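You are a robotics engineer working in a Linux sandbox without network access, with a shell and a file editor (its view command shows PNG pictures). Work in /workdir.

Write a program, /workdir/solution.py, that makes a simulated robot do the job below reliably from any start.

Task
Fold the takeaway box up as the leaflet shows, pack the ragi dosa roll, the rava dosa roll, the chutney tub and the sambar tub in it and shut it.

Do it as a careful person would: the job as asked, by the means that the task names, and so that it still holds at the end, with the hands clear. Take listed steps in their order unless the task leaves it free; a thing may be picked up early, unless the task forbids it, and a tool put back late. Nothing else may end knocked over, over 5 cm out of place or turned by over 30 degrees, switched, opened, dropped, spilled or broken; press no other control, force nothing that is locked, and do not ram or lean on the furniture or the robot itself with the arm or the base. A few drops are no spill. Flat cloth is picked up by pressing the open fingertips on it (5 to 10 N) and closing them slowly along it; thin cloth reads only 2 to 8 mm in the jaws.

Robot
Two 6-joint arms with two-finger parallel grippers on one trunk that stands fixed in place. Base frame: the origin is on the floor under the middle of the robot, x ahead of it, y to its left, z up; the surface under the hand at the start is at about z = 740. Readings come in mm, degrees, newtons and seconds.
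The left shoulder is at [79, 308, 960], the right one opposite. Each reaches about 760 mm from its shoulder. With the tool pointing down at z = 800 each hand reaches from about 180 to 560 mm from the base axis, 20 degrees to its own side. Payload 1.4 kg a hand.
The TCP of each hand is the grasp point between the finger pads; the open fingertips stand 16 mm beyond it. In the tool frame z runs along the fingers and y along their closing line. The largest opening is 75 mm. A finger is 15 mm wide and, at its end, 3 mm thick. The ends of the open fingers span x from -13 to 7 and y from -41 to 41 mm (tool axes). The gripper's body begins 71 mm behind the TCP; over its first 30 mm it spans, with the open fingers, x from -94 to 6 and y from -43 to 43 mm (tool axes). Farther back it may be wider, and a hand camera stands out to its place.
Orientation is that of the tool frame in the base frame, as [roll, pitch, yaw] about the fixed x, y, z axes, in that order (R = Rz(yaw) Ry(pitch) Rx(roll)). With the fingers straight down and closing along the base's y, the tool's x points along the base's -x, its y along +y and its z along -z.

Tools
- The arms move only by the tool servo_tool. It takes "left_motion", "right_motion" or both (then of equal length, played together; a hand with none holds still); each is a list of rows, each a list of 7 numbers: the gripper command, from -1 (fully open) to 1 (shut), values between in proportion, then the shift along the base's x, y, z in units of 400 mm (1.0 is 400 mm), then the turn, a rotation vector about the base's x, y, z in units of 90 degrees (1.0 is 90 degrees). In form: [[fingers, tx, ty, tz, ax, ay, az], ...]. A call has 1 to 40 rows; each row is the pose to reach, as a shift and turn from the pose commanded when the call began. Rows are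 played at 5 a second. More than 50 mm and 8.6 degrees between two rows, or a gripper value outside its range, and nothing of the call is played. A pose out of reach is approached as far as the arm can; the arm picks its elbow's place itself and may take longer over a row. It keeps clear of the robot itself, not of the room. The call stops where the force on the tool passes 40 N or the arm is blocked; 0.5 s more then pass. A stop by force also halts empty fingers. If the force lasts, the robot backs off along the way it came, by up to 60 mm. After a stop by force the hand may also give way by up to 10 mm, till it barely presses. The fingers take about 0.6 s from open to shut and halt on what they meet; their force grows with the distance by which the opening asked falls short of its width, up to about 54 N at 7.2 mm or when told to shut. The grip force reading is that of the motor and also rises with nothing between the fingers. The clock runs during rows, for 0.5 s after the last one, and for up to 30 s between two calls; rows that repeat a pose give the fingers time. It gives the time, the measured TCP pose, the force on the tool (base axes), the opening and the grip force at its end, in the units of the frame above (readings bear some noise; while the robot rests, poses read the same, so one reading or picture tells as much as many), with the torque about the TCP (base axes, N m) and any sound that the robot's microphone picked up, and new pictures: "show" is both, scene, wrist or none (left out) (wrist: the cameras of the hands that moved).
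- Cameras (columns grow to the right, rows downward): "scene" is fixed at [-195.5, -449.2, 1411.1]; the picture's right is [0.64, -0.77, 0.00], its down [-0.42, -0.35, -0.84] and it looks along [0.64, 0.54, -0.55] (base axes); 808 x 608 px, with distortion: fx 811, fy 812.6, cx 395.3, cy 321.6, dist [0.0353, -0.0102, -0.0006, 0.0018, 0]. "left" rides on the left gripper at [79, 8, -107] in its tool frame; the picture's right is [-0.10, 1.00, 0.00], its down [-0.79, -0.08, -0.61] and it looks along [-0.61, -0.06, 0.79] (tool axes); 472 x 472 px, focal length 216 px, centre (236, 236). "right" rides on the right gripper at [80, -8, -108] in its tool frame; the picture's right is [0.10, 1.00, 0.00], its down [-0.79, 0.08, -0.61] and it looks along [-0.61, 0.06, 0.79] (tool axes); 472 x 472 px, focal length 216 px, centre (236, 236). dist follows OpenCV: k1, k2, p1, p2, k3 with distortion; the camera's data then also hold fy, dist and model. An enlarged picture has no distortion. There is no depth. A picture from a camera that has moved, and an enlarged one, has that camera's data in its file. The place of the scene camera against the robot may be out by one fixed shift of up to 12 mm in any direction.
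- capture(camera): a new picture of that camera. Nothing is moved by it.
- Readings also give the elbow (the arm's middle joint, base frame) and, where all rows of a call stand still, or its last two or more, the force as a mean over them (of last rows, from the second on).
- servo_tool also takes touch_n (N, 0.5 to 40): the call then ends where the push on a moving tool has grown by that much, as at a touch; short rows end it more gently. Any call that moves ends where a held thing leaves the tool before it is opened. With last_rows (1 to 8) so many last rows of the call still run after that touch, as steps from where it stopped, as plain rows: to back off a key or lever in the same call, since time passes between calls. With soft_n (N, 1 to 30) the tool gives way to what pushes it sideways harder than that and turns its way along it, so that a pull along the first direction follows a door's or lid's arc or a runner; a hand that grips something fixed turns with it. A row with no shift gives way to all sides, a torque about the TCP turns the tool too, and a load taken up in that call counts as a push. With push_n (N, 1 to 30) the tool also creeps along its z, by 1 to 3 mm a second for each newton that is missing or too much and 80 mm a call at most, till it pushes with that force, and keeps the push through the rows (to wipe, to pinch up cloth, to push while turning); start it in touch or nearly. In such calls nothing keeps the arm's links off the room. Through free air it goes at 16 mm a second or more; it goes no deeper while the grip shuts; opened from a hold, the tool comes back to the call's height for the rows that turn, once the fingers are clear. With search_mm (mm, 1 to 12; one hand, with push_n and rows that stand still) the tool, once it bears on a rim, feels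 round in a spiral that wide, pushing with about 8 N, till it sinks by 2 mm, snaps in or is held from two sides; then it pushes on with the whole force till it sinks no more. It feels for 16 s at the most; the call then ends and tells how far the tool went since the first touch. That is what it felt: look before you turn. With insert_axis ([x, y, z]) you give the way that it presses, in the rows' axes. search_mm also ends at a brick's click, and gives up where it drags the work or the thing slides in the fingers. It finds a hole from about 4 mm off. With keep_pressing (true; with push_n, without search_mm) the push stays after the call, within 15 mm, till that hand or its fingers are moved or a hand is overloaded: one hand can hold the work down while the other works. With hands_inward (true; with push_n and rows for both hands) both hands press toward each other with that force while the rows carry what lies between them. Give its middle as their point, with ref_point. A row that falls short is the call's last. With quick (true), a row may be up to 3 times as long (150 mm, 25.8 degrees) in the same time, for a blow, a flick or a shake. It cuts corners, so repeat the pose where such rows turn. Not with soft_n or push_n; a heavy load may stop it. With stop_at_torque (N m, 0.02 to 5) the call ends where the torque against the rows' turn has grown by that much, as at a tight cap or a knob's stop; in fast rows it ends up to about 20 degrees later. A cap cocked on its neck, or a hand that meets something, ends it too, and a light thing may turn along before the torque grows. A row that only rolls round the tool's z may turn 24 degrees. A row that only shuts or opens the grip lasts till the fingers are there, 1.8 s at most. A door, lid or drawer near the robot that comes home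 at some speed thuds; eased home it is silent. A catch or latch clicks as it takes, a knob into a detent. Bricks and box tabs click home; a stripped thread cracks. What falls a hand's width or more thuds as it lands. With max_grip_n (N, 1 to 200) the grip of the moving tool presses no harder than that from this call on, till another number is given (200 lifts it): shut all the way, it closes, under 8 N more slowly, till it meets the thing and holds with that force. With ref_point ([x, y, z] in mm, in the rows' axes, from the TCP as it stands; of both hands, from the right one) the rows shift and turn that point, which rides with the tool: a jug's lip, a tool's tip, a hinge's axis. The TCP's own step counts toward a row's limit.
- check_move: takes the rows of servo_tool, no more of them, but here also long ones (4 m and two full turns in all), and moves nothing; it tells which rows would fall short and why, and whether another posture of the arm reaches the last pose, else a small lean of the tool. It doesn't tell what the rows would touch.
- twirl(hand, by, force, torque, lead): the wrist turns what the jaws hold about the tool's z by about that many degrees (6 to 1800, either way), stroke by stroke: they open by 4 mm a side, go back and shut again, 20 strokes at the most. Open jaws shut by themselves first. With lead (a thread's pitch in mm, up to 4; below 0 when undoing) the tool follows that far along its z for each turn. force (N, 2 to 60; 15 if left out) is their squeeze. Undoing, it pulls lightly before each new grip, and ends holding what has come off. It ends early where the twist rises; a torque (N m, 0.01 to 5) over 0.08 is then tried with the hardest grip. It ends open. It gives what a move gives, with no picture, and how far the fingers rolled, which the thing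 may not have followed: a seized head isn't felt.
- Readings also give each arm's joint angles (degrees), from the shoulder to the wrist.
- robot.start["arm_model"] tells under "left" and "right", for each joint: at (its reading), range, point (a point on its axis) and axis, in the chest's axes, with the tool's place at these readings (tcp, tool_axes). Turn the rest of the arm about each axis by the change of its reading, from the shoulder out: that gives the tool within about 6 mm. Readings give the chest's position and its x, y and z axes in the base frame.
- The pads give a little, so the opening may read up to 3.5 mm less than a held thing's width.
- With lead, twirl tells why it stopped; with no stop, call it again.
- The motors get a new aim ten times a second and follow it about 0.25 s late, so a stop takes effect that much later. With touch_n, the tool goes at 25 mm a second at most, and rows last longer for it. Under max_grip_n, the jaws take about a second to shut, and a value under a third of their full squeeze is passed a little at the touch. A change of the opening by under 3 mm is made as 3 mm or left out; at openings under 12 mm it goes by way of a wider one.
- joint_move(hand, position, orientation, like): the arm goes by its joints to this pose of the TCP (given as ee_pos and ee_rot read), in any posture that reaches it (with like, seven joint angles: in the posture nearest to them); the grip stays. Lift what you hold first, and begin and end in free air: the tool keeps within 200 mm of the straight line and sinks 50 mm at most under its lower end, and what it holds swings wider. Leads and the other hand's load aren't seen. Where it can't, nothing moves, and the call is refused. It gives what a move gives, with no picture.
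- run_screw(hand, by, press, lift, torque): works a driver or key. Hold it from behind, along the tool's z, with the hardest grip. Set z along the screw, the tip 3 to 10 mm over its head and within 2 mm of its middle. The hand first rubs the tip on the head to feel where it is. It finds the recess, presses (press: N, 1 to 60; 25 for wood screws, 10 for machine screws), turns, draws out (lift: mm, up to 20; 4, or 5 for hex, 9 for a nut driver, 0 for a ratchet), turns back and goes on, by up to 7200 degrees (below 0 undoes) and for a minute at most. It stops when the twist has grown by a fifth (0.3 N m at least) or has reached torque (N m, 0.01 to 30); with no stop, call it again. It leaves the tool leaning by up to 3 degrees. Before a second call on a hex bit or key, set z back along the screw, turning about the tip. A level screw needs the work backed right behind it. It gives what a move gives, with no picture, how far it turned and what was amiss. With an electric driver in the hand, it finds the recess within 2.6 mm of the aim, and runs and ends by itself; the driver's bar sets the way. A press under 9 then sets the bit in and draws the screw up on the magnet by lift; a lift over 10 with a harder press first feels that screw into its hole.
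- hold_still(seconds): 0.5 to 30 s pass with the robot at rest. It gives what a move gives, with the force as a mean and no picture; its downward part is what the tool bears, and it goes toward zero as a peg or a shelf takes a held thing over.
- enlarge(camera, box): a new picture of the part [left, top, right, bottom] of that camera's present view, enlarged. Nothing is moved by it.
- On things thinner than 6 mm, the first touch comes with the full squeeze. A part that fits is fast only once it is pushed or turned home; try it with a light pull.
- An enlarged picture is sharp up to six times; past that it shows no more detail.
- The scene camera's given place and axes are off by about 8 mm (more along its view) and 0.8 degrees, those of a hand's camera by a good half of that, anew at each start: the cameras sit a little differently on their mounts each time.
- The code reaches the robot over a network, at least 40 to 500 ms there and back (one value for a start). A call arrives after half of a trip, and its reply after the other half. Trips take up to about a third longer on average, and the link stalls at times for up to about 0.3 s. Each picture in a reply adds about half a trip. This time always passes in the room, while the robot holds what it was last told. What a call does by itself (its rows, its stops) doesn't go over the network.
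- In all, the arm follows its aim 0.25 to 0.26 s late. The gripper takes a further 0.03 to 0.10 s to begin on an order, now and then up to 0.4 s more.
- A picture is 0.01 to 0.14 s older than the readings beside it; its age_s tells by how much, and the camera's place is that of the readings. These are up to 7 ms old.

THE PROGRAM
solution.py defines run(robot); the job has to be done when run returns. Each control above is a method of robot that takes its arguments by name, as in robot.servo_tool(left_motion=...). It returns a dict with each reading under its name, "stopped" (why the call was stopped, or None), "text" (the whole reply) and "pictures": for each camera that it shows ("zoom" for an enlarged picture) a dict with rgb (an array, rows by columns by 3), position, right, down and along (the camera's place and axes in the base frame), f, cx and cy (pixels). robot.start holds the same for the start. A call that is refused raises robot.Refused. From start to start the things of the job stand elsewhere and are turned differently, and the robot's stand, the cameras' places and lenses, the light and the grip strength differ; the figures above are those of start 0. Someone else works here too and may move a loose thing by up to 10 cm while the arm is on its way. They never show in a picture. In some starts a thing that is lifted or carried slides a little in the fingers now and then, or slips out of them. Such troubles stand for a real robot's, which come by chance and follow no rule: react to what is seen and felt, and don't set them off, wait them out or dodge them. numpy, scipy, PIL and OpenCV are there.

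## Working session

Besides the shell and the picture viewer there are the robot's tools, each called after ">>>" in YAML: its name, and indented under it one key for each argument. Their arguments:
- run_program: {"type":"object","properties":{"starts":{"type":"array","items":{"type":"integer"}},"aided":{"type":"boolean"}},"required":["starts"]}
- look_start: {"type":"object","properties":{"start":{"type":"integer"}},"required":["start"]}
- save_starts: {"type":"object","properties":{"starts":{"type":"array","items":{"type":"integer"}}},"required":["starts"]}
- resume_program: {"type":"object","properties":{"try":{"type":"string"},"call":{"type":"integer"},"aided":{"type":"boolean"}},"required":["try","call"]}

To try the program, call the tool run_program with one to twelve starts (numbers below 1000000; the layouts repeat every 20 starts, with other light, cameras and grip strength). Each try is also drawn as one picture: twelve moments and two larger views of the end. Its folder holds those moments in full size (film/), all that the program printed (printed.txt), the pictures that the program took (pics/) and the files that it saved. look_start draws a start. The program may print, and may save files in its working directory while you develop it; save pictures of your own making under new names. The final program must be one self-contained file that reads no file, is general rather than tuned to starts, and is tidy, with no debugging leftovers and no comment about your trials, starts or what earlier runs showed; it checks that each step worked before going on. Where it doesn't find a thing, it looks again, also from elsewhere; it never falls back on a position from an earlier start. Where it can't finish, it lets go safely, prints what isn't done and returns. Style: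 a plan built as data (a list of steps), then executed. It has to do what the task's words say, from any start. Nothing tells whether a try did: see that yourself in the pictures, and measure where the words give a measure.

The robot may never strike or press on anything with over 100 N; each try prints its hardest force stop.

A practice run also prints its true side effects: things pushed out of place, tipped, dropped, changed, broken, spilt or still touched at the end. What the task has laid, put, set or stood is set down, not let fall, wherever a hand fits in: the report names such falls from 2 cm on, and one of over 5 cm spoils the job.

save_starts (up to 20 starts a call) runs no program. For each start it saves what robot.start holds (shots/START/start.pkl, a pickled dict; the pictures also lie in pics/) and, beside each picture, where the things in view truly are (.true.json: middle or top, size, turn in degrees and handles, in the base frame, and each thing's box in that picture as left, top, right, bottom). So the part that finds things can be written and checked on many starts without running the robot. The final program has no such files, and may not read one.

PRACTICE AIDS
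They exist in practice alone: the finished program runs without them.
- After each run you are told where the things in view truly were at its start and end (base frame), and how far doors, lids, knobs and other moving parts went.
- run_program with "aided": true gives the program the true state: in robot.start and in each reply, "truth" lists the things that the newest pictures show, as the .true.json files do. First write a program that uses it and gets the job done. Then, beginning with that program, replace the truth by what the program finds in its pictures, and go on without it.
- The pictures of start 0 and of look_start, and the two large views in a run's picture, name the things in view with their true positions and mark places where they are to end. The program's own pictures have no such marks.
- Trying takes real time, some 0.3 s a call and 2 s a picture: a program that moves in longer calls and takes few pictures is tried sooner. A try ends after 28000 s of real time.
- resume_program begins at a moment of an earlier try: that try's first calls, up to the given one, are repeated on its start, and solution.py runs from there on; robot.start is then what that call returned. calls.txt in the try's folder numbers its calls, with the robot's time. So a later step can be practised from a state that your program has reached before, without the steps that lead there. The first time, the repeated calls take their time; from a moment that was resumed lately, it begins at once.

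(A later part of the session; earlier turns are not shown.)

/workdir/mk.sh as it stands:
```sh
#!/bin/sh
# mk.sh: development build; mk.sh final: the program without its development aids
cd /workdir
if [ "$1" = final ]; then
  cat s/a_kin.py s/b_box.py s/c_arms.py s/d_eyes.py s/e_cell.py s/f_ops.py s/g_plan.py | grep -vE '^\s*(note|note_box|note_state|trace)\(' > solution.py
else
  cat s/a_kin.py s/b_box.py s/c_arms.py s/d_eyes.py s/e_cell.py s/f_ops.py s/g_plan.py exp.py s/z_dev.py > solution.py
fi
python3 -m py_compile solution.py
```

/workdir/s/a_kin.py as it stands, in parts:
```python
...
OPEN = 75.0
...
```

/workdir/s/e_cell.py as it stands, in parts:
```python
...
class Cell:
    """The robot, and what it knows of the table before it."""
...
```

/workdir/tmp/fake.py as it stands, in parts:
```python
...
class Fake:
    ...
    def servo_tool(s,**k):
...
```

```bash
cd /workdir; cat s/g_plan.py s/c_arms.py s/z_dev.py
```

```text
# ---------------------------------------------------------------- the plan

# A step works on its parts, in the order that suits the hands, till each one's progress has reached the aim.
# If that fails in so many tries, the least will do. place: where the box had best stand, front wall to the left.
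# undone: tells whether later work has spoilt the step, so that it has to be done again.
Step = collections.namedtuple("Step", "what work parts progress aim least tries place undone", defaults=[lambda cell: False])
SETBACKS = 5  # how often the plan may go back


def angle(cell, name):
    return cell.box.angles[name]


def front_rolled(cell, name):
    rolled = min(cell.box.angles[crease] + 15 * (crease != "front wall") for crease in FRONT_CREASES)
    return rolled if cell.arms.clicks >= 2 else min(rolled, 82)


def back_raised(cell, name):
    return min(cell.box.angles["back wall"], cell.box.angles["lid"] + 12)


def back_fell(cell):
    return angle(cell, "back wall") < 20 and not cell.packed


def lid_lowered(cell, name):
    angles = cell.box.angles
    allowance = 10 * (lid_turn(cell.box) > 143)  # so far down, a wing is hard to see, and splayed wide unless it is inside
    return min(angles["back wall"] + 8, angles["lid"] + 36, *(angles[name] + allowance for name in panels("wing")))


def lid_sprang_up(cell):
    return lid_turn(cell.box) < 160 and lid_lowered(cell, "lid") < 76


def lid_shut(cell, name):
    total = lid_turn(cell.box)
    allowance = np.clip(6 * (total - 171), 20, 45)  # the lower the lid, the flatter what is left outside has to lie
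    return min(total - 90, *(cell.box.angles[name] + allowance for name in ("lid flap", *panels("wing"))))


def packed(cell, name):
    return -misplacement(cell, name)


def panels(ending):
    return [name for name in NAMES if name.endswith(ending)]


PLAN = [
    Step("stand the side walls up", SideFold, panels("side"), angle, 84, 78, 9, (390, 40, 170)),
    Step("fold the four ears in", ear_fold, panels("ear"), angle, 82, 76, 7, (390, 40, 180)),
    Step("roll the front wall over the ears", FrontFold, ["front wall"], front_rolled, 84, 80, 8, (390, 40, 180)),
    Step("raise the back wall and the lid", BackFold, ["back wall"], back_raised, 32, 18, 5, (390, 100, 180), back_fell),
    Step("fold the lid's wings", wing_fold, panels("wing"), angle, 62, 52, 7, (365, 0, 270)),
    Step("fold the lid's flap", flap_fold, ["lid flap"], angle, 60, 50, 7, (365, 0, 270)),
    *(Step(f"pack the {name}", pack, [name], packed, -11, -22, 7, (365, 0, 270)) for name in PLACES),
    Step("lower the lid, wings inside", Lower, ["lid"], lid_lowered, 83, 80, 7, (385, 0, 268), lid_sprang_up),
    Step("shut the lid, flap inside", Shut, ["lid"], lid_shut, 87, 84, 7, None),
]


def carry_out(cell, index):
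    """Do a step of the plan, looking at the box after each try; tells with which step to go on."""
    step = PLAN[index]
    tries = dict.fromkeys(step.parts, step.tries)
    BARRED.update({hand: [] for hand in HANDS})
    while todo := [part for part in step.parts if tries[part] and step.progress(cell, part) < step.aim]:
        def best_work(box):
            return max(((step.work(cell, box, part), part) for part in todo), key=lambda pair: pair[0].margin)

        work, part, former, troubled = None, todo[0], cell.box, False
        note_state(cell, step.what)
        try:
            cell.retries = step.tries - tries[part]
            work, part = arrange(cell, best_work, step.place)
            cell.retries = step.tries - tries[part]
            work.run()
            cell.park()
        except Trouble as trouble:
            print(f"{part}: {trouble}")
            troubled = True
            cell.retreat()
        tries[part] -= 1
        try:
            cell.survey(work.loose if work else (), former, troubled or tries[part] < step.tries - 2)
        except Trouble as trouble:
            print(f"looking at the box: {trouble}")
            cell.retreat()
            cell.survey(work.loose if work else (), former, True)
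        if part in PLACES and part not in cell.loads():
            cell.seek(part)
        note(f"{cell.arms.reading['t']:.0f}s", AB(part), f"{step.progress(cell, part):.0f}", *([f"({TRUTH[part]['now']:.0f})"] if "now" in TRUTH.get(part, {}) else []), same_line=True)
        for earlier in range(index):
            if PLAN[earlier].undone(cell):
                return earlier
    if min(step.progress(cell, part) for part in step.parts) < step.least:
        raise Trouble("it did not come out as it should")
    return index + 1


def run(robot):
    cell, done, setbacks = Cell(robot), 0, 0
    try:
        for offset in SWEEPS:
            try:
                cell.explore(offset)
                break
            except Trouble as trouble:
                print(f"looking round: {trouble}")
                cell.retreat()
        else:
            raise Trouble("the things of the job were not found")
        cell.mirrored = abs(wrap(cell.box.yaw)) < 90
        while done < len(PLAN):
            before, done = done, carry_out(cell, done)
            setbacks += done < before
            if setbacks > SETBACKS:
                raise Trouble("the work keeps coming undone")
        print("The box is folded, packed and shut.")
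    except Trouble as trouble:
        cell.retreat()
        print(f"Stopped, as {trouble}. Not done: " + "; ".join(step.what for step in PLAN[done:]))

# ------------------------------------------------------------------ motion

ROW_MM, ROW_DEGREES, ROWS_A_CALL = 44.0, 7.5, 22
PARKED = {hand: (np.array([290.0, 400 * s, 900]), aim(-UP, heading(180))) for hand, s in zip(HANDS, (1, -1))}


class Trouble(Exception):
    """A step did not go as planned."""


def angle_between(R0, R1):
    return np.degrees(np.arccos(np.clip((np.sum(R0 * R1, axis=(-1, -2)) - 1) / 2, -1, 1)))


class Arms:
    """Moves the hands and tells where they are and what they feel."""

    def __init__(self, robot):
        self.robot, self.reading = robot, robot.start
        self.command = {hand: self.joints(hand) for hand in HANDS}
        self.bias = {hand: np.zeros(3) for hand in HANDS}  # what a hand's camera last saw of its place's error
        self.jaws = {hand: self.width(hand) for hand in HANDS}
        self.clicks = 0

    def joints(self, hand):
        R = Rotation.from_euler("xyz", self.reading[hand + "_ee_rot"], degrees=True).as_matrix()
        return inverse(hand, self.reading[hand + "_ee_pos"] + R @ TIP, R, true=False)[0]

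    def sent(self, hand):
        tip, R = forward(hand, self.command[hand])[:2]
        return tip + self.bias[hand], R

    def width(self, hand):
        return float(np.clip(self.reading[hand + "_width"], 0, OPEN))

    def grip(self, hand):
        return self.reading[hand + "_finger_force"]

    def pose(self, hand):
        q = self.joints(hand)
        tip, R = forward(hand, q - FLEX * (self.command[hand] - q))[:2]
        return tip + self.bias[hand], R

    def force(self, hand, at):
        """The force with which a hand pushes at a point, from how far its joints lag."""
        q, weight = self.joints(hand), np.array([1, 1, 1, 5, 5, 5])
        torque = (self.command[hand] - q) * STIFFNESS
        return np.linalg.lstsq(levers(hand, q, at) * weight[:, None], torque * weight, rcond=None)[0]

    def balls(self, hand):
        return body(hand, *self.sent(hand), self.jaws[hand])[0]

    def move(self, paths, step=ROW_MM, rest=0, carrying=False, **options):
        """Play each hand's list of (tip, axes, opening) together; what is left out stays as it is."""
        rows = {hand: [] for hand in paths}
        last = {hand: (*self.sent(hand), self.jaws[hand]) for hand in paths}
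        for i in range(max(map(len, paths.values()))):
            goals = {hand: tuple(old if new is None else new for old, new in
                                 itertools.zip_longest(last[hand], path[min(i, len(path) - 1)]))
                     for hand, path in paths.items()}
            count = int(max(max(norm(goals[hand][0] - last[hand][0]) / step,
                                angle_between(goals[hand][1], last[hand][1]) / ROW_DEGREES) for hand in paths)) + 1
            for hand, (tip, R, width) in goals.items():
                tip0, R0, _ = last[hand]
                swing = Rotation.from_matrix(R @ R0.T).as_rotvec()
                rows[hand] += [(tip0 + (tip - tip0) * k, Rotation.from_rotvec(swing * k).as_matrix() @ R0, width)
                               for k in np.arange(1, count + 1) / count]
            last = goals
        rows = {hand: way + way[-1:] * rest for hand, way in rows.items()}
        for first in range(0, len(next(iter(rows.values()))), ROWS_A_CALL):
            self.play({hand: way[first:first + ROWS_A_CALL] for hand, way in rows.items()}, step, carrying, options)

    def play(self, rows, step, carrying, options):
        motions, postures = {}, {}
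        for hand, way in rows.items():
            tips, R, widths = map(np.array, zip(*way))
            q = np.vstack([self.command[hand], inverse(hand, tips - self.bias[hand], R)[0]])
            tips, R = forward(hand, q, true=False)[:2]
            shifts, turns = tips - tips[0] - (R - R[0]) @ TIP, Rotation.from_matrix(R @ R[0].T).as_rotvec()
            motions[hand + "_motion"] = np.c_[1 - 2 * widths / OPEN, shifts[1:] / 400, turns[1:] / (np.pi / 2)].tolist()
            postures[hand] = q
        try:
            self.reading = self.robot.servo_tool(**motions, **options)
        except self.robot.Refused as refusal:
            raise Trouble(f"a move was refused: {refusal}")
        self.clicks += str(self.reading.get("heard")).count("click")
        stopped = self.reading["stopped"]
        short = re.findall(r"(left|right) hand out of reach\D*(\d+)", self.reading["text"])
        for hand, row in short:
            BARRED[hand].append(postures[hand][int(row)])
        for hand, way in rows.items():
            self.command[hand] = self.joints(hand) if stopped or hand in dict(short) else postures[hand][-1]
            self.jaws[hand] = way[-1][2]
        if stopped and "left the tool" in stopped and not carrying:
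            row = int(re.search(r"row (\d+)", stopped).group(1))
            self.move({hand: way[min(row, len(way)) - 1:] for hand, way in rows.items()}, step, 0, carrying, **options)
        elif stopped or short:
            raise Trouble(stopped or f"the {short[0][0]} hand fell short")

    def go(self, hand, *path, **options):
        self.move({hand: path}, **options)

    def travel(self, hand, tip, R, width, tree, level, load=None):
        """Go through free air, round whatever is in the way; load: points on a held thing, in the tool's axes."""
        carrying = load is not None
        if not carrying:
            self.command[hand] = self.joints(hand)
        self.bias[hand] = np.zeros(3)
        wide = max(width, self.width(hand))
        other = self.balls(OTHER[hand])

        def room(q):
            tips, axes = forward(hand, q)[:2]
            balls, margin = body(hand, tips, axes, wide)
            free = np.minimum(clearance(balls, tree), (balls[..., 2] - RADII).min(axis=-1) - level)
            if carrying:
                held = tips[:, None] + load @ np.swapaxes(axes, 1, 2)
                free = np.minimum(free, np.minimum(tree.query(held)[0] - 4, held[..., 2] - level).min(axis=-1))
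            return np.stack([margin * 4, arm_gap(balls, other) * 2, free], axis=-1)

        def line(stops, count):
            return np.concatenate([np.linspace(a, b, count) for a, b in zip(stops, stops[1:])])

        start, goal = self.command[hand], inverse(hand, tip, R)[0]
        needed = np.minimum(room(np.array([start, goal])).min(axis=0) - 2, 15)
        random = np.random.default_rng(0)
        routes = [[start, goal]]
        for spread_ in (0.1, 0.2, 0.35, 0.6):
            for shares in [(0.5,), (0.25,), (0.75,), (0.2, 0.8)] * 15:
                detour = random.normal(0, spread_, 6) + spread_ * np.array([0, -0.7, -0.4, 0, 0, 0])
                routes.append([start, *(start + (goal - start) * k + detour for k in shares), goal])
        route = next((r for r in routes if (room(line(r, 25)) >= needed).all()), None)
        if route is None:
            raise Trouble(f"the {hand} hand has no free way")
        tips, axes = forward(hand, line(route, 150))[:2]
        rows = np.cumsum(np.maximum(norm(np.diff(tips, axis=0)) / ROW_MM,
                                    angle_between(axes[1:], axes[:-1]) / ROW_DEGREES)) * 1.15
        picks = np.searchsorted(rows, np.arange(1, rows[-1]))
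        self.go(hand, *((tips[i], axes[i], width) for i in picks), (tip, R, width), carrying=carrying)

# development aids (not part of the final program)
import pickle
np.set_printoptions(precision=1, suppress=True, linewidth=200)
TRUTH, FRESH, SHOTS, LOG, DETAIL, CELLS = {}, set(), [], [], [], []
AB = lambda n: "".join(w[0] for w in n.split())


def absorb(reply):
    if "truth" in reply:
        FRESH.clear()
    for t in reply.get("truth", []):
        n = t["name"].replace("takeaway box ", ""); TRUTH[n] = t; FRESH.add(n)


def note(*words, quiet=False, same_line=False):
    f = lambda w: f"{w:.0f}" if isinstance(w, float) and abs(w) > 1 else {AB(k): round(v) for k, v in w.items()} if isinstance(w, dict) else w
    line = " ".join(str(f(w)) for w in words)
    DETAIL.append(f"[{len(LOG) + len(SHOTS)} t={CELLS[-1].arms.reading['t']:.0f}] " + line)
    if not quiet:
        print(line, end=" | " if same_line else "\n")


def true_angles():
    return " ".join(f"{AB(n)}={t['now']:.0f}" for n, t in sorted(TRUTH.items()) if n in FRESH and "now" in t and abs(t["now"]) > 1.6)


def note_box(tag, cell, views, box=None):
    box, b = box or cell.box, TRUTH.get("takeaway box")
    miss = np.r_[box.origin[:2] - b["centre"][:2], wrap(box.yaw - b["yaw"])] if b else ""
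    parts = [f"{AB(n)}={a:.0f}" + (f"({TRUTH[n]['now']:.0f})" if n in FRESH and abs(TRUTH[n]["now"] - a) > 3 else "")
             for n, a in box.angles.items() if n != "base" and (abs(a) > 3 or n in FRESH and abs(TRUTH[n]["now"]) > 3)]
    note(tag, box.place.round(), miss, [round(float(fits(box, v)), 2) for v in views], *([views[0].error] if tag == "confirm" else []), *parts, quiet=True)
    SHOTS[-1]["fit"] = (box.place, box.angles)


def trace(lane, finger):
    note("   lane %.0f,%.0f F%.0f,%.0f" % (*lane.where(finger), *lane.felt(finger)), true_angles(), quiet=True)


_play, _picture, _init = Arms.play, Cell.picture, Cell.__init__
def _logged(self, rows, *a):
    reading = self.reading
    try:
        return _play(self, rows, *a)
    finally:
        absorb(self.reading)
        LOG.append((rows, {k: v for k, v in self.reading.items() if k not in ("pictures", "text")}))
def _shot(cell, hand):
    out = _picture(cell, hand)
    SHOTS.append(dict(n=len(LOG) + len(SHOTS), args=({k: v for k, v in out[0].items() if k != "rgb"}, *out[1:]), lens=dict(cell.cameras), known=dict(TRUTH), fresh=set(FRESH), zeros={h: z.copy() for h, z in ZEROS.items()},
                      box=cell.box and (cell.box.place, cell.box.angles), packed=dict(cell.packed)))
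    return out
class Spy:
    def __init__(self, robot): self.robot = robot
    def __getattr__(self, name): return getattr(self.robot, name)
    def capture(self, **k):
        reply = self.robot.capture(**k); absorb(reply); return reply
def _made(cell, robot):
    _init(cell, Spy(robot)); CELLS.append(cell); absorb(robot.start)
Arms.play, Cell.picture, Cell.__init__ = _logged, _shot, _made


def state(cell):
    return dict(box=cell.box and (cell.box.place, cell.box.angles), things={n: (*t.foot[:2], t.yaw, t.foot[2]) for n, t in cell.things.items()}, packed=dict(cell.packed),
                fixtures=cell.fixtures, table_edge=cell.table_edge, mirrored=cell.mirrored, cameras=dict(cell.cameras), zeros={h: z.copy() for h, z in ZEROS.items()})
def restore(cell, s):
    cell.box = Box(*s["box"][0], TABLE, s["box"][1]); cell.things = {n: Thing(n, *t) for n, t in s["things"].items()}
    cell.packed, cell.fixtures, cell.table_edge, cell.cameras = dict(s["packed"]), s["fixtures"], s["table_edge"], s["cameras"]
    cell.mirrored = s["mirrored"]
    for h in HANDS: ZEROS[h][:] = s["zeros"][h]
STATES = []
def note_state(cell, tag):
    STATES.append((len(LOG) + len(SHOTS), tag, state(cell)))


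_run = run
def run(robot):
    try:
        _run(robot)
    finally:
        pickle.dump(LOG, open("log.pkl", "wb")); pickle.dump(SHOTS, open("shots.pkl", "wb")); pickle.dump(STATES, open("states.pkl", "wb"))
        open("detail.txt", "w").write("\n".join(DETAIL) + "\n")
```

```bash
cd /workdir; cat s/e_cell.py
```

```text
# ------------------------------------------------------------ the workplace

GOOD = 14.0  # margin with which a planned move counts as safe
STAND = 165.0  # the robot's stand reaches out this far over the table
UNSEEN = 530.0  # the hands go no farther out before the table has been seen
SWEEPS = (0, 60, -50)  # how far to the side the hands look the table over, time after time
SURE = 0.6  # how well a picture has to bear the box out


def fan(leans, azimuths=range(0, 360, 30), cameras=range(0, 360, 30)):
    """Tool axes that point down, or lean from that, in every direction."""
    ways = [(0, 0)] * (0 in leans) + [(lean, a) for lean in leans if lean for a in azimuths]
    lean, azimuth, camera = np.array([(*way, c) for way in ways for c in cameras], float).T
    return aim(mix(-UP, heading(azimuth), lean), heading(camera)), lean


class Cell:
    """The robot, and what it knows of the table before it."""

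    def __init__(self, robot):
        self.robot, self.arms = robot, Arms(robot)
        self.box, self.level, self.table_edge = None, TABLE, 0.0
        self.things, self.packed = {}, {}  # those on the table, and the (u, v, turn) of those in the box
        self.fixtures = np.array(list(itertools.product([UNSEEN], range(-700, 701, 20), TABLE + np.arange(0, 360, 20))))
        self.mirrored = False  # whether the blank lay with its front wall to the right
        self.cameras = {}  # each hand's tint and mount
        self.retries = 0  # how often the present piece of work has been tried in vain
        self.blind = []  # hands and postures from which the box was not recognised
        self.last_had = None  # where to look first for a thing that is neither among those on the table nor in the box

    def contents(self, box=None):
        box = box or self.box
        return {name: Thing(name, *box.at(u, v)[:2], box.yaw + yaw, TABLE + CARD) for name, (u, v, yaw) in self.packed.items()}

    def loads(self):
        return {**self.things, **self.contents()}

    def forget(self, name, place):
        self.things.pop(name, None), self.packed.pop(name, None)
        self.last_had = np.r_[place[:2], TABLE]

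    def clutter(self, *without):
        """Points on all that is neither the box nor in it."""
        return np.vstack([self.fixtures] + [thing.points for name, thing in self.things.items() if name not in without])

    def tree(self, box=None, without=()):
        box_points = [] if box is None else [box.points(without)]
        return cKDTree(np.vstack([self.clutter()] + box_points))

    def travel(self, hand, tip, R, width):
        self.arms.travel(hand, tip, R, width, self.tree(self.box), self.level)

    def park(self, *hands):
        for hand in hands or HANDS:
            if norm(self.arms.sent(hand)[0] - PARKED[hand][0]) > 5:
                self.travel(hand, *PARKED[hand], self.arms.jaws[hand])

    def vantage(self, hand, points, wanted, distances=(300, 360, 420), camera=180):
        """Bring a hand's camera to where it sees these points along a wanted direction; False if it can't."""
        R = np.tile(fan((0, 10, 20, 30, 40, 50), range(0, 360, 20))[0], (len(distances), 1, 1))
        distance = np.repeat(distances, len(R) // len(distances))
        sight = mix(R[..., 2], -R[..., 0], 11)
        eyes = (points.min(axis=0) + points.max(axis=0)) / 2 - times(distance, sight)
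        tips = eyes - R @ CAMERA
        balls, margin = body(hand, tips, R, OPEN)
        tree = cKDTree(np.vstack([self.tree(self.box).data, points]))
        room = np.minimum(arm_gap(balls, self.arms.balls(OTHER[hand])), clearance(balls, tree) - 15)
        margin = np.minimum(np.minimum(margin, room), tips[:, 2] - self.level - 60)
        x, y, z = np.moveaxis((points[::len(points) // 80 + 1] - eyes[:, None]) @ R, -1, 0)
        shown = ((x < 0.14 * z) & (x > -0.55 * z) & (np.abs(y) < 0.8 * z - 0.6 * x)).mean(axis=1)
        score = 80 * shown - 40 * norm(sight - wanted) + 4 * R[..., 0] @ heading(camera) - 0.08 * distance
        best = np.argmax(score + 10 * np.minimum(margin, 15))
        if margin[best] > 5:
            self.arms.travel(hand, tips[best], R[best], OPEN, tree, self.level)
        return margin[best] > 5

    def picture(self, hand):
        picture = self.robot.capture(camera=hand)["pictures"][hand]
        return picture, hand, self.arms.joints(hand), self.arms.balls(OTHER[hand])

    def look(self, hand):
        return View(*self.picture(hand), *self.cameras[hand])

    def sweep(self, offset):
        """Pictures of the whole table."""
        pictures = []
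        for hand, s in zip(HANDS, (1, -1)):
            self.park(OTHER[hand])
            for x, y in ((560, 430 + offset), (290, 430 + offset), (290, 110 + offset), (560, 110 + offset)):
                row = np.linspace([x, s * y - 300, TABLE], [x, s * y + 300, TABLE], 21)
                if self.vantage(hand, row, unit(row[10] - [230, s * (0.8 * y + 30), 1120]), (340 + 0.2 * x,)):
                    pictures.append(self.picture(hand))
        self.park()
        return pictures

    def explore(self, offset):
        """Find the blank, the things and the leaflet, and learn from the blank how cameras and joints are off."""
        self.box, pictures, views = None, self.sweep(offset), []
        for hand in HANDS:
            tint = tint_of([picture for picture, by, _, _ in pictures if by == hand])
            own = [picture for picture in pictures if picture[1] == hand]
            mounts = np.array([View(*picture, tint, np.zeros(3)).mount_error() for picture in own])
            self.cameras[hand] = tint, np.ma.median(np.ma.masked_invalid(mounts), axis=0).filled(0)
            views += [View(*picture, *self.cameras[hand]) for picture in own]
        card = [(from_above(views, lambda view: view.card - 0.5, TABLE), stencil(420, blank_shape))]
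        guess, found = match(card, range(0, 360, 5))[0], []
        for place in (guess, match(card, guess[2] + np.arange(150, 211, 5))[0]):
            box = calibrate(Box(*place, TABLE), views)
            found.append((likeness(box, views), box))
        self.box = calibrate(max(found, key=lambda pair: pair[0])[1], views)
        self.take_stock(views)
        for hand, s in zip(HANDS, (1, -1)):
            for azimuth, camera in ((-90, 90), (-20, 270)):
                if self.vantage(hand, self.box.points(), mix(-UP, heading(s * azimuth), 35), (280, 320), s * camera):
                    views.append(self.look(hand))
            self.park(hand)
        self.box = calibrate(self.box, views)
        if min(fits(self.box, view) for view in views) < SURE:
            raise Trouble("the pictures do not agree on where the blank lies")
        self.take_stock(views)

    def take_stock(self, views):
        missing = [name for name in LOOKS if not self.spot(name, views, 0.43)]
        known = np.vstack([self.box.points()] + [thing.points for thing in self.things.values()])
        self.table_edge, self.fixtures = read_table(views, known)
        if missing:
            raise Trouble(f"the {missing[0]} is not to be seen")

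    def spot(self, name, views, least=0.5):
        """Note where the pictures show a thing, on the table or in the box; False if they don't."""
        known = self.loads()
        place, score = spot(name, views, [known[other].foot[:2] for other in known if other != name and "platter" not in (name, other)])
        note("spot", name[:4], place, round(float(score), 2), quiet=True)
        if score < least:
            return False
        box, platter = self.box, self.things.get("platter")
        u, v, _ = (np.r_[place[:2], TABLE] - box.origin) @ np.column_stack([box.U, box.V, UP])
        self.things.pop(name, None), self.packed.pop(name, None)
        if abs(u) < SIDE_U and abs(v) < END_V and box.angles["inner wall"] > 60:
            self.packed[name] = u, v, place[2] - box.yaw
        else:
            on_platter = name != "platter" and platter and norm(place[:2] - platter.foot[:2]) < 70
            self.things[name] = Thing(name, *place, TABLE + (4 if on_platter else 0))
        return True

    def seek(self, name):
        """Look for a thing from above: where it was last had, then all over the table."""
        points = self.last_had + 110 * heading(np.arange(0, 360, 30))
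        for hand in sorted(HANDS, key=lambda hand: norm(self.last_had - SHOULDER[hand])):
            found = self.vantage(hand, points, -UP, (290, 340)) and self.spot(name, [self.look(hand)])
            self.park(hand)
            if found:
                return
        for offset in SWEEPS:
            if self.spot(name, [View(*picture, *self.cameras[picture[1]]) for picture in self.sweep(offset)], 0.43):
                return
        raise Trouble(f"the {name} is not to be seen")

    def survey(self, loose=(), former=None, thorough=False):
        """Look the box over from both sides, and from farther off if it is not as expected or things went wrong.

        former: the box before the last piece of work, which may have come to nothing.
        """
        guesses, views = [self.box] + ([former.moved(*self.box.place)] if former else []), []
        for distances, lean in (((300, 360, 420), 30), ((440,), 12), ((400,), 45)):
            for hand in HANDS:
                toward = unit((self.box.origin - SHOULDER[hand]) * [0.4, 1, 0])
                if self.vantage(hand, np.vstack([box.points() for box in guesses]), mix(-UP, toward, lean), distances):
                    views.append(self.look(hand))
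                self.park(hand)
            if thorough and lean == 30:
                continue
            self.box = find_again(guesses, views, loose)
            note_box("survey", self, views)
            support = [fits(self.box, view) for view in views] or [0]
            if min(support) > 0.75:
                break
            locked = min(guesses[0].angles[name] for name in FRONT_CREASES) > 75
            guesses, loose = guesses + [self.box], [*loose, *(LID_CREASES if locked else ALL_CREASES)]
        if np.mean(support) < SURE + 0.05:
            self.box = guesses[0]
            raise Trouble("the box cannot be made out")
        for name in PLACES:
            if self.box.angles["back wall"] > 25 and self.box.angles["lid"] < 50:
                self.spot(name, views)

    def confirm(self, hand, *loose, held=None, sure=SURE):
        """See from where a hand stands now just how the box lies to it."""
        for _ in range(2):
            fit, box, bias = self.recognise(self.look(hand), loose, held)
            if fit >= sure - 0.04 * min(self.retries, 4) and norm(box.origin - self.box.origin) < 30:
                self.box, self.arms.bias[hand] = box, bias
                return
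            self.arms.go(hand, (None,), rest=4, carrying=held is not None)
        self.blind.append((hand, self.arms.command[hand]))
        raise Trouble("the box is not where it was")

    def recognise(self, view, loose, held):
        """How well the box fits one picture, the box so fitted, and the error of the camera's place."""
        others = [thing.points for thing in self.contents().values() if self.box.angles["lid"] < 50]
        view.hide(np.vstack(others + [view.eye if held is None else held]), 10)
        found = []
        for sprung in [[]] + [[{name: self.box.angles[name] + np.arange(-27, 10, 3)} for name in loose]] * bool(loose):
            view.shift(-view.error)
            box = refine(scan(self.box, [view], sprung), [view], (12, 9, 7, 5, 4, 3), dict.fromkeys(loose, 4.0), drift=10)
            note_box("confirm", self, [view], box)
            found.append((fits(box, view) - 0.08 * len(found), box, view.error[3:]))
            if found[0][0] > 0.75:
                break
        return max(found, key=lambda option: option[0])

    def retreat(self):
        """Let go, take both hands away from whatever they are at, and park them."""
        arms, tree = self.arms, self.tree(self.box)
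        for hand in sorted(HANDS, key=lambda hand: -arms.pose(hand)[0][2]):
            tip, R = arms.pose(hand)
            gripping = arms.grip(hand) > 1 and arms.width(hand) > 0.8
            width = min(arms.width(hand) + 26 * gripping, OPEN)
            ways = unit([-R[:, 2], UP - R[:, 2], UP, *(UP + heading(a) for a in range(0, 360, 45))])
            balls, margin = body(hand, tip + times([[25], [50], [75]], ways), R * np.ones((3, len(ways), 1, 1)), width)
            room = np.minimum(clearance(balls, tree), arm_gap(balls, arms.balls(OTHER[hand]))).clip(max=25).mean(axis=0)
            if not gripping and clearance(body(hand, tip, R, width)[0], tree) > 40 and tip[2] > self.level + 60:
                continue
            for way in ways[np.argsort(-room - 3 * np.minimum(margin.min(axis=0), 0) + np.arange(len(ways)).clip(max=3) * 2)][:4]:
                with contextlib.suppress(Trouble):
                    arms.go(hand, (arms.pose(hand)[0], R, width), step=15, rest=3, max_grip_n=200)
                    arms.go(hand, (tip + 75 * way,), step=15)
                    break
        for hand in HANDS * 2:
            with contextlib.suppress(Trouble):
                self.park(hand)
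        while self.blind:
            hand, posture = self.blind.pop()
            BARRED[hand].append(posture)

    def free(self, box, poses):
        """Room round the box at each of these (x, y, yaw), and whether the table bears it there."""
        local = (box.points()[::5] - box.origin) @ np.column_stack([box.U, box.V, UP])
        x, y, yaw = np.asarray(poses, float).T
        tree, room = self.tree(), np.full(len(x), 30.0)
        for u, v, z in local:
            points = np.c_[x + u * cos(yaw) - v * sin(yaw), y + u * sin(yaw) + v * cos(yaw), np.full(len(x), self.level + z)]
            room = np.minimum.reduce([room, tree.query(points, distance_upper_bound=30)[0], points[:, 0] - STAND + 60 * (z < 15)])
        borne = x - SIDE_U * np.abs(cos(yaw)) - END_V * np.abs(sin(yaw)) - self.table_edge + 30
        return np.minimum(room, borne)


def judge(hand, tips, R, widths, forces, tree):
    """Balls that a hand sweeps in a piece of work, as it is and as it is commanded, and its least margin."""
    balls, margin = body(hand, tips, R, widths)
    aimed, aimed_margin = body(hand, *pushing(hand, tips, R, forces), widths)
    least = min(margin.min(), aimed_margin.min() + 8, clearance(balls, tree).min() * 2)
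    return np.concatenate([balls, aimed]), least


class Hold:
    """One hand's shut fingers pressing the box to the table, or standing as a stop for it, while the other works."""
    AXES, LEANS = fan((0, 15, 28, 40))
    HOVER = 85

    def __init__(self, cell, box, hand, spots, work, weight, later=(), push=0 * UP, facing=0 * UP):
        """facing: for a stop, the way from it to the box."""
        self.cell, self.hand, self.weight, self.box, self.aside = cell, hand, weight, box, -10 * facing
        tips = np.repeat(box.at(*np.transpose(spots), CARD * (1 - norm(facing))), len(self.AXES), axis=0)
        R = np.tile(self.AXES, (len(spots), 1, 1))
        tips += times(overhang(R), UP)
        balls = body(hand, tips, R, 0)[0]
        over = np.maximum(balls[..., 2] - cell.level - WALL - CARD, 0)
        girth = np.sqrt(np.maximum(RADII ** 2 - over ** 2, 0))
        back = np.maximum(overhang(R, facing), np.max(((balls - tips[:, None]) @ facing + girth) * (girth > 0), axis=1))
        tips -= times(back, facing)
        cost = np.tile(self.LEANS, len(spots)) * 0.3 + np.repeat(np.arange(len(spots)), len(self.AXES)) + 0.4 * back * norm(facing)
        balls, margin = body(hand, tips, R, 0)
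        self.margin = -100.0
        keep = margin > 0
        if not keep.any():
            return
        tips, R, cost, balls, margin = tips[keep], R[keep], cost[keep], balls[keep], margin[keep]
        aimed_tips, aimed_R = pushing(hand, tips, R, -weight * UP - push)
        aimed, aimed_margin = body(hand, aimed_tips, aimed_R, 0)
        tree = cKDTree(np.vstack([cell.clutter()] + [state.points(without=("base",)) for state in (box, *later)]))
        margin = np.minimum(margin + 10, aimed_margin + 15)
        for lift in (45, self.HOVER):
            margin = np.minimum(margin, 3 * body(hand, tips + self.aside + UP * lift, R, 0)[1] + 3)
        for sweep in (balls, aimed):
            margin[margin > 0] = np.minimum(margin[margin > 0], arm_gap(sweep[margin > 0], work) + 10)
        for lift in (0, 30, 60, self.HOVER):
            margin[margin > 0] = np.minimum(margin[margin > 0], 2 * clearance(balls[margin > 0] + self.aside + UP * lift, tree, True))
        best = np.argmax(np.minimum(margin, 26) - cost - 0.12 * norm(aimed_tips - tips) - 100 * (margin <= 0))
        self.margin, self.tip, self.R = margin[best], tips[best], R[best]

    def against(self, push):
        """The row that holds the box against the other hand's push."""
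        return pushing(self.hand, self.tip, self.R, -self.weight * UP - 0.6 * push * [1, 1, 0])

    def down(self, sure=SURE):
        cell, hand = self.cell, self.hand
        cell.travel(hand, self.tip + self.aside + UP * self.HOVER, self.R, 0)
        cell.confirm(hand, sure=sure)
        shift, spin = self.box.change_to(cell.box)
        tip = spin @ self.tip + shift
        cell.arms.go(hand, (tip + self.aside + UP * 40,), (tip + self.aside + UP * 8,), (tip + UP * 8,), step=16)
        cell.arms.go(hand, pushing(hand, tip - UP * 2, self.R, -7 * UP), step=5, rest=1)
        self.tip = cell.arms.pose(hand)[0]
        cell.arms.go(hand, self.against(0 * UP), step=8)

    def off(self):
        self.cell.park(OTHER[self.hand])
        tip = self.cell.arms.pose(self.hand)[0]
        self.cell.arms.go(self.hand, (tip, self.R), (tip + UP * 8,), (tip + self.aside + UP * 10,), (tip + self.aside + UP * self.HOVER,), step=16)


class Lane:
    """The upright plane across a crease, in which a hand pushes a panel over: x runs inward, z up."""

    def __init__(self, cell, hand, crease, inward, camera):
        self.cell, self.hand, self.crease, self.inward = cell, hand, crease, inward
        self.camera, self.hold = camera, None
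        self.drag = 0.0  # the push that it takes to lower the hand through free air

    def point(self, x, z):
        return self.crease + times(x, self.inward) + times(z, UP)

    def pose(self, x, z, lean, width, finger=-1):
        """The hand's pose with its outer (-1) or inner (1) finger at a point."""
        R = aim(mix(-UP, self.inward, lean), self.camera * np.cross(self.inward, UP))
        return self.point(x, z) - times(finger * width / 2, mix(self.inward, UP, lean)), R

    def judge(self, rows, tree):
        """Rate rows of (x, z, lean, opening, push inward, push up)."""
        x, z, lean, width, push, lift = np.array(rows, float).T
        return judge(self.hand, *self.pose(x, z, lean, width), width, times(push, self.inward) + times(lift, UP), tree)

    def finger(self, finger=-1):
        tip, R = self.cell.arms.pose(self.hand)
        return tip + finger * R[:, 1] * np.sign(R[:, 1] @ self.inward) * self.cell.arms.width(self.hand) / 2

    def where(self, finger=-1):
        offset = self.finger(finger) - self.crease
        return np.array([offset @ self.inward, offset[2]])

    def felt(self, finger=-1):
        force = self.cell.arms.force(self.hand, self.finger(finger))
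        return np.array([force @ self.inward, force[2] + self.drag])

    def stroke(self, rows, finger=-1, step=9, rest=0, **options):
        """Go through rows of (x, z, lean, opening, push inward, push up) in one go."""
        forces = [self.inward * row[4] + UP * (row[5] - self.drag) for row in rows]
        paths = {self.hand: [(*pushing(self.hand, *self.pose(*row[:4], finger), force, self.point(*row[:2])), row[3])
                             for row, force in zip(rows, forces)]}
        if self.hold:
            paths[self.hold.hand] = [self.hold.against(force) for force in forces]
        self.cell.arms.move(paths, step, rest, **options)
        trace(self, finger)

    def put(self, x, z, lean, width, force=(0, 0), **options):
        self.stroke([(x, z, lean, width, *force)], **options)

    def track(self, x, z, lean, width, least, most, finger=-1, rest=0):
        """Go to a point, making up for the force met so far, within bounds."""
        self.put(x, z, lean, width, np.clip(self.felt(finger), least, most), finger=finger, rest=rest)

    def feel_table(self, x, lean, width):
        """Lower the outer finger to the table, and count heights from there."""
        below = overhang(self.pose(x, 0, lean, width)[1]) * (width == 0)
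        self.put(x, below + 23, lean, width, step=20)
        readings = []
        for z in below + np.arange(18, -17, -2):
            self.put(x, z, lean, width, rest=1)
            readings.append((self.where()[1] - z, -self.felt()[1]))
            lag, push = readings[-1] - np.median(readings, axis=0)
            if lag > 1.3 and push > 3:
                break
        self.crease = self.crease + UP * (self.where()[1] - below)
        self.drag = np.median(readings, axis=0)[1]


class WallGrip:
    """A hand gripping a standing wall, to shift or tilt the box by it."""

    def __init__(self, cell, box, hands, walls, motion, work=None):
        """motion: the turns and shifts, as (R, t), that the box is to go through."""
        self.cell, self.margin, best = cell, -100.0, -1e9
        turns, shifts = map(np.array, zip(*motion))
        for wall, along in walls:
            _, crease, away, _ = PANELS[wall]
            flat = np.add(crease, np.multiply(away, 28)) + along * np.abs(away[::-1])
            tip = box.on(wall, flat) if wall != "front wall" else box.at(along, -EAR_V, 27)
            line = box.U * away[1] - box.V * away[0]
            tree = cell.tree(box, without=(wall, "wall top", "inner wall") if wall == "front wall" else (wall,))
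            for hand, camera, lean in itertools.product(hands, (1, -1), (0, 15, -15, 30, -30)):
                R = aim(mix(-UP, line, lean), camera * line)
                before, margin = body(hand, tip - np.outer((0, 30, 65), R[:, 2]), R * np.ones((3, 1, 1)), 44)
                balls, on_way = body(hand, turns @ tip + shifts, turns @ R, 10)
                after = body(hand, turns[-1] @ (tip - 60 * R[:, 2]) + shifts[-1], turns[-1] @ R, 30)[1]
                margin = min(margin.min(), on_way.min(), after)
                if margin < 0:
                    continue
                others = body(OTHER[hand], *PARKED[OTHER[hand]], OPEN)[0] if work is None else work
                margin = min(margin + 5, arm_gap(balls, others).min() + 10, 2 * clearance(before, tree).min() + 10)
                score = min(margin, 30) - 0.25 * abs(lean) - 0.02 * abs(along)
                if score > best:
                    best, self.margin, self.hand, self.tip, self.R, self.box = score, margin, hand, tip, R, box
                    self.thickness = 9 if wall == "front wall" else CARD

    def take(self):
        cell, hand = self.cell, self.hand
        cell.travel(hand, self.tip - 65 * self.R[:, 2], self.R, 44)
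        cell.confirm(hand)
        shift, spin = self.box.change_to(cell.box)
        self.tip, self.R = spin @ self.tip + shift, spin @ self.R
        cell.arms.go(hand, (self.tip - 50 * self.R[:, 2], self.R), (self.tip,), step=25)
        cell.arms.go(hand, (None, None, 0), rest=3)
        if not 0.8 < cell.arms.width(hand) < self.thickness + 4:
            raise Trouble("the wall is not in the jaws")

    def let_go(self):
        tip, R = self.cell.arms.sent(self.hand)
        self.cell.arms.go(self.hand, (tip, R, 32), rest=2)
        self.cell.arms.go(self.hand, (tip - 65 * R[:, 2],), step=25)
```

```bash
cd /workdir; cat tmp/gripexp.py; cat tmp/mkexp.sh; cat tmp/dry.sh; ls runs | tail -30
```

```text
def run(robot):
    cell = Cell(robot)
    def go(w, n, dz=0, **k):
        return robot.servo_tool(right_motion=[[1 - 2 * w / OPEN, 0, 0, dz / 400 * ((n - i + 1) % 2), 0, 0, 0] for i in range(n)], **k)
    for name, strategy, n in CASES:
        out = []
        for i in range(n):
            go(34, 2, max_grip_n=200)
            r = strategy(go)
            if r["stopped"]: r = robot.hold_still(seconds=0.8)
            out.append((r["right_width"], r["right_finger_force"]))
            if out[-1][0] < 25.5 or out[-1][0] + out[-1][1] / 1.55 < 28.3: print("cycle", i, out[-1], end="; ")
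            if out[-1][0] + out[-1][1] / 1.55 < 27.5: break
        w, f = np.array(out).T
        print(name, len(w), "w", np.percentile(w, [0, 1, 5, 25, 50, 75, 95, 100]), "f", np.percentile(f, [0, 5, 25, 50, 75, 95, 100]), "zero", [round(float(np.mean(c)), 1) for c in np.array_split((w + f / 1.55)[f > 1.5], 8)])
        if len(w) < n: return
#!/bin/sh
# mkexp.sh RUN CALL FIRST_STEP [N_STEPS] : exp.py that goes on from a saved state
cat > /workdir/exp.py <<E


def run(robot):
    cell = Cell(robot)
    restore(cell, [s for n, _, s in pickle.load(open("/workdir/runs/$1/states.pkl", "rb")) if n == $2][0])
    try:
        index = $3
        while index < min(len(PLAN), $3 + ${4:-99}):
            index = carry_out(cell, index)
    except Trouble as trouble:
        print("stopped", trouble)
        cell.retreat()
E
/workdir/mk.sh
#!/bin/bash
# dry.sh N... : dry runs on two cores
cd /workdir; export OMP_NUM_THREADS=1 OPENBLAS_NUM_THREADS=1
printf "%s\n" "$@" | xargs -P2 -I{} sh -c 'python3 tmp/fake.py {} > tmp/dry{}.txt 2>&1'
for i in "$@"; do grep -v "^peak" tmp/dry$i.txt | sed 's/ *LOW MARGIN \(.\)[a-z]* \(-[0-9]*\) \[[^]]*\]//g; s/Not done:.*//; s/The box is folded, packed and shut./OK/' | tr '\n' ' ' | cut -c1-650; echo; done
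085_start107
085_start110
085_start112
085_start114
085_start115
085_start117
085_start118
086_start100
086_start104
086_start112
086_start115
086_start118
086_start122
086_start123
086_start127
086_start129
086_start133
086_start137
086_start139
087_start115
088_start115
089_start115
090_start115
091_start115
092_start115
093_start115
094_start115
095_start115
096_start115
097_start115
```

```bash
cd /workdir; cat > exp.py <<'E'


def run(robot):
    cell = Cell(robot)
    def go(w, n, dz=0, **k):
        return robot.servo_tool(right_motion=[[1 - 2 * w / OPEN, 0, 0, 0, 0, 0, 0] for i in range(n)], **k)
    for ask, n in ((31.0, 12), (30.6, 25), (30.2, 40), (29.8, 40)):
        out = []
        for i in range(n):
            go(34.5, 2, max_grip_n=200)
            r = go(ask, 5)
            s = bool(r["stopped"])
            if r["stopped"]: r = robot.hold_still(seconds=0.8)
            out.append((r["right_width"], r["right_finger_force"], s))
            if out[-1][0] < 25.5: print("cycle", i, out[-1], end="; ")
        w, f, s = np.array(out).T
        print(ask, len(w), "stops", int(s.sum()), "w", np.percentile(w, [0, 5, 25, 50, 75, 95, 100]), "f", np.percentile(f, [0, 5, 25, 50, 75, 95, 100]), "zero", [round(float(np.mean(c)), 1) for c in np.array_split((w + f / 1.55), 4)])
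E
./mk.sh
```

```text
(no output)
```

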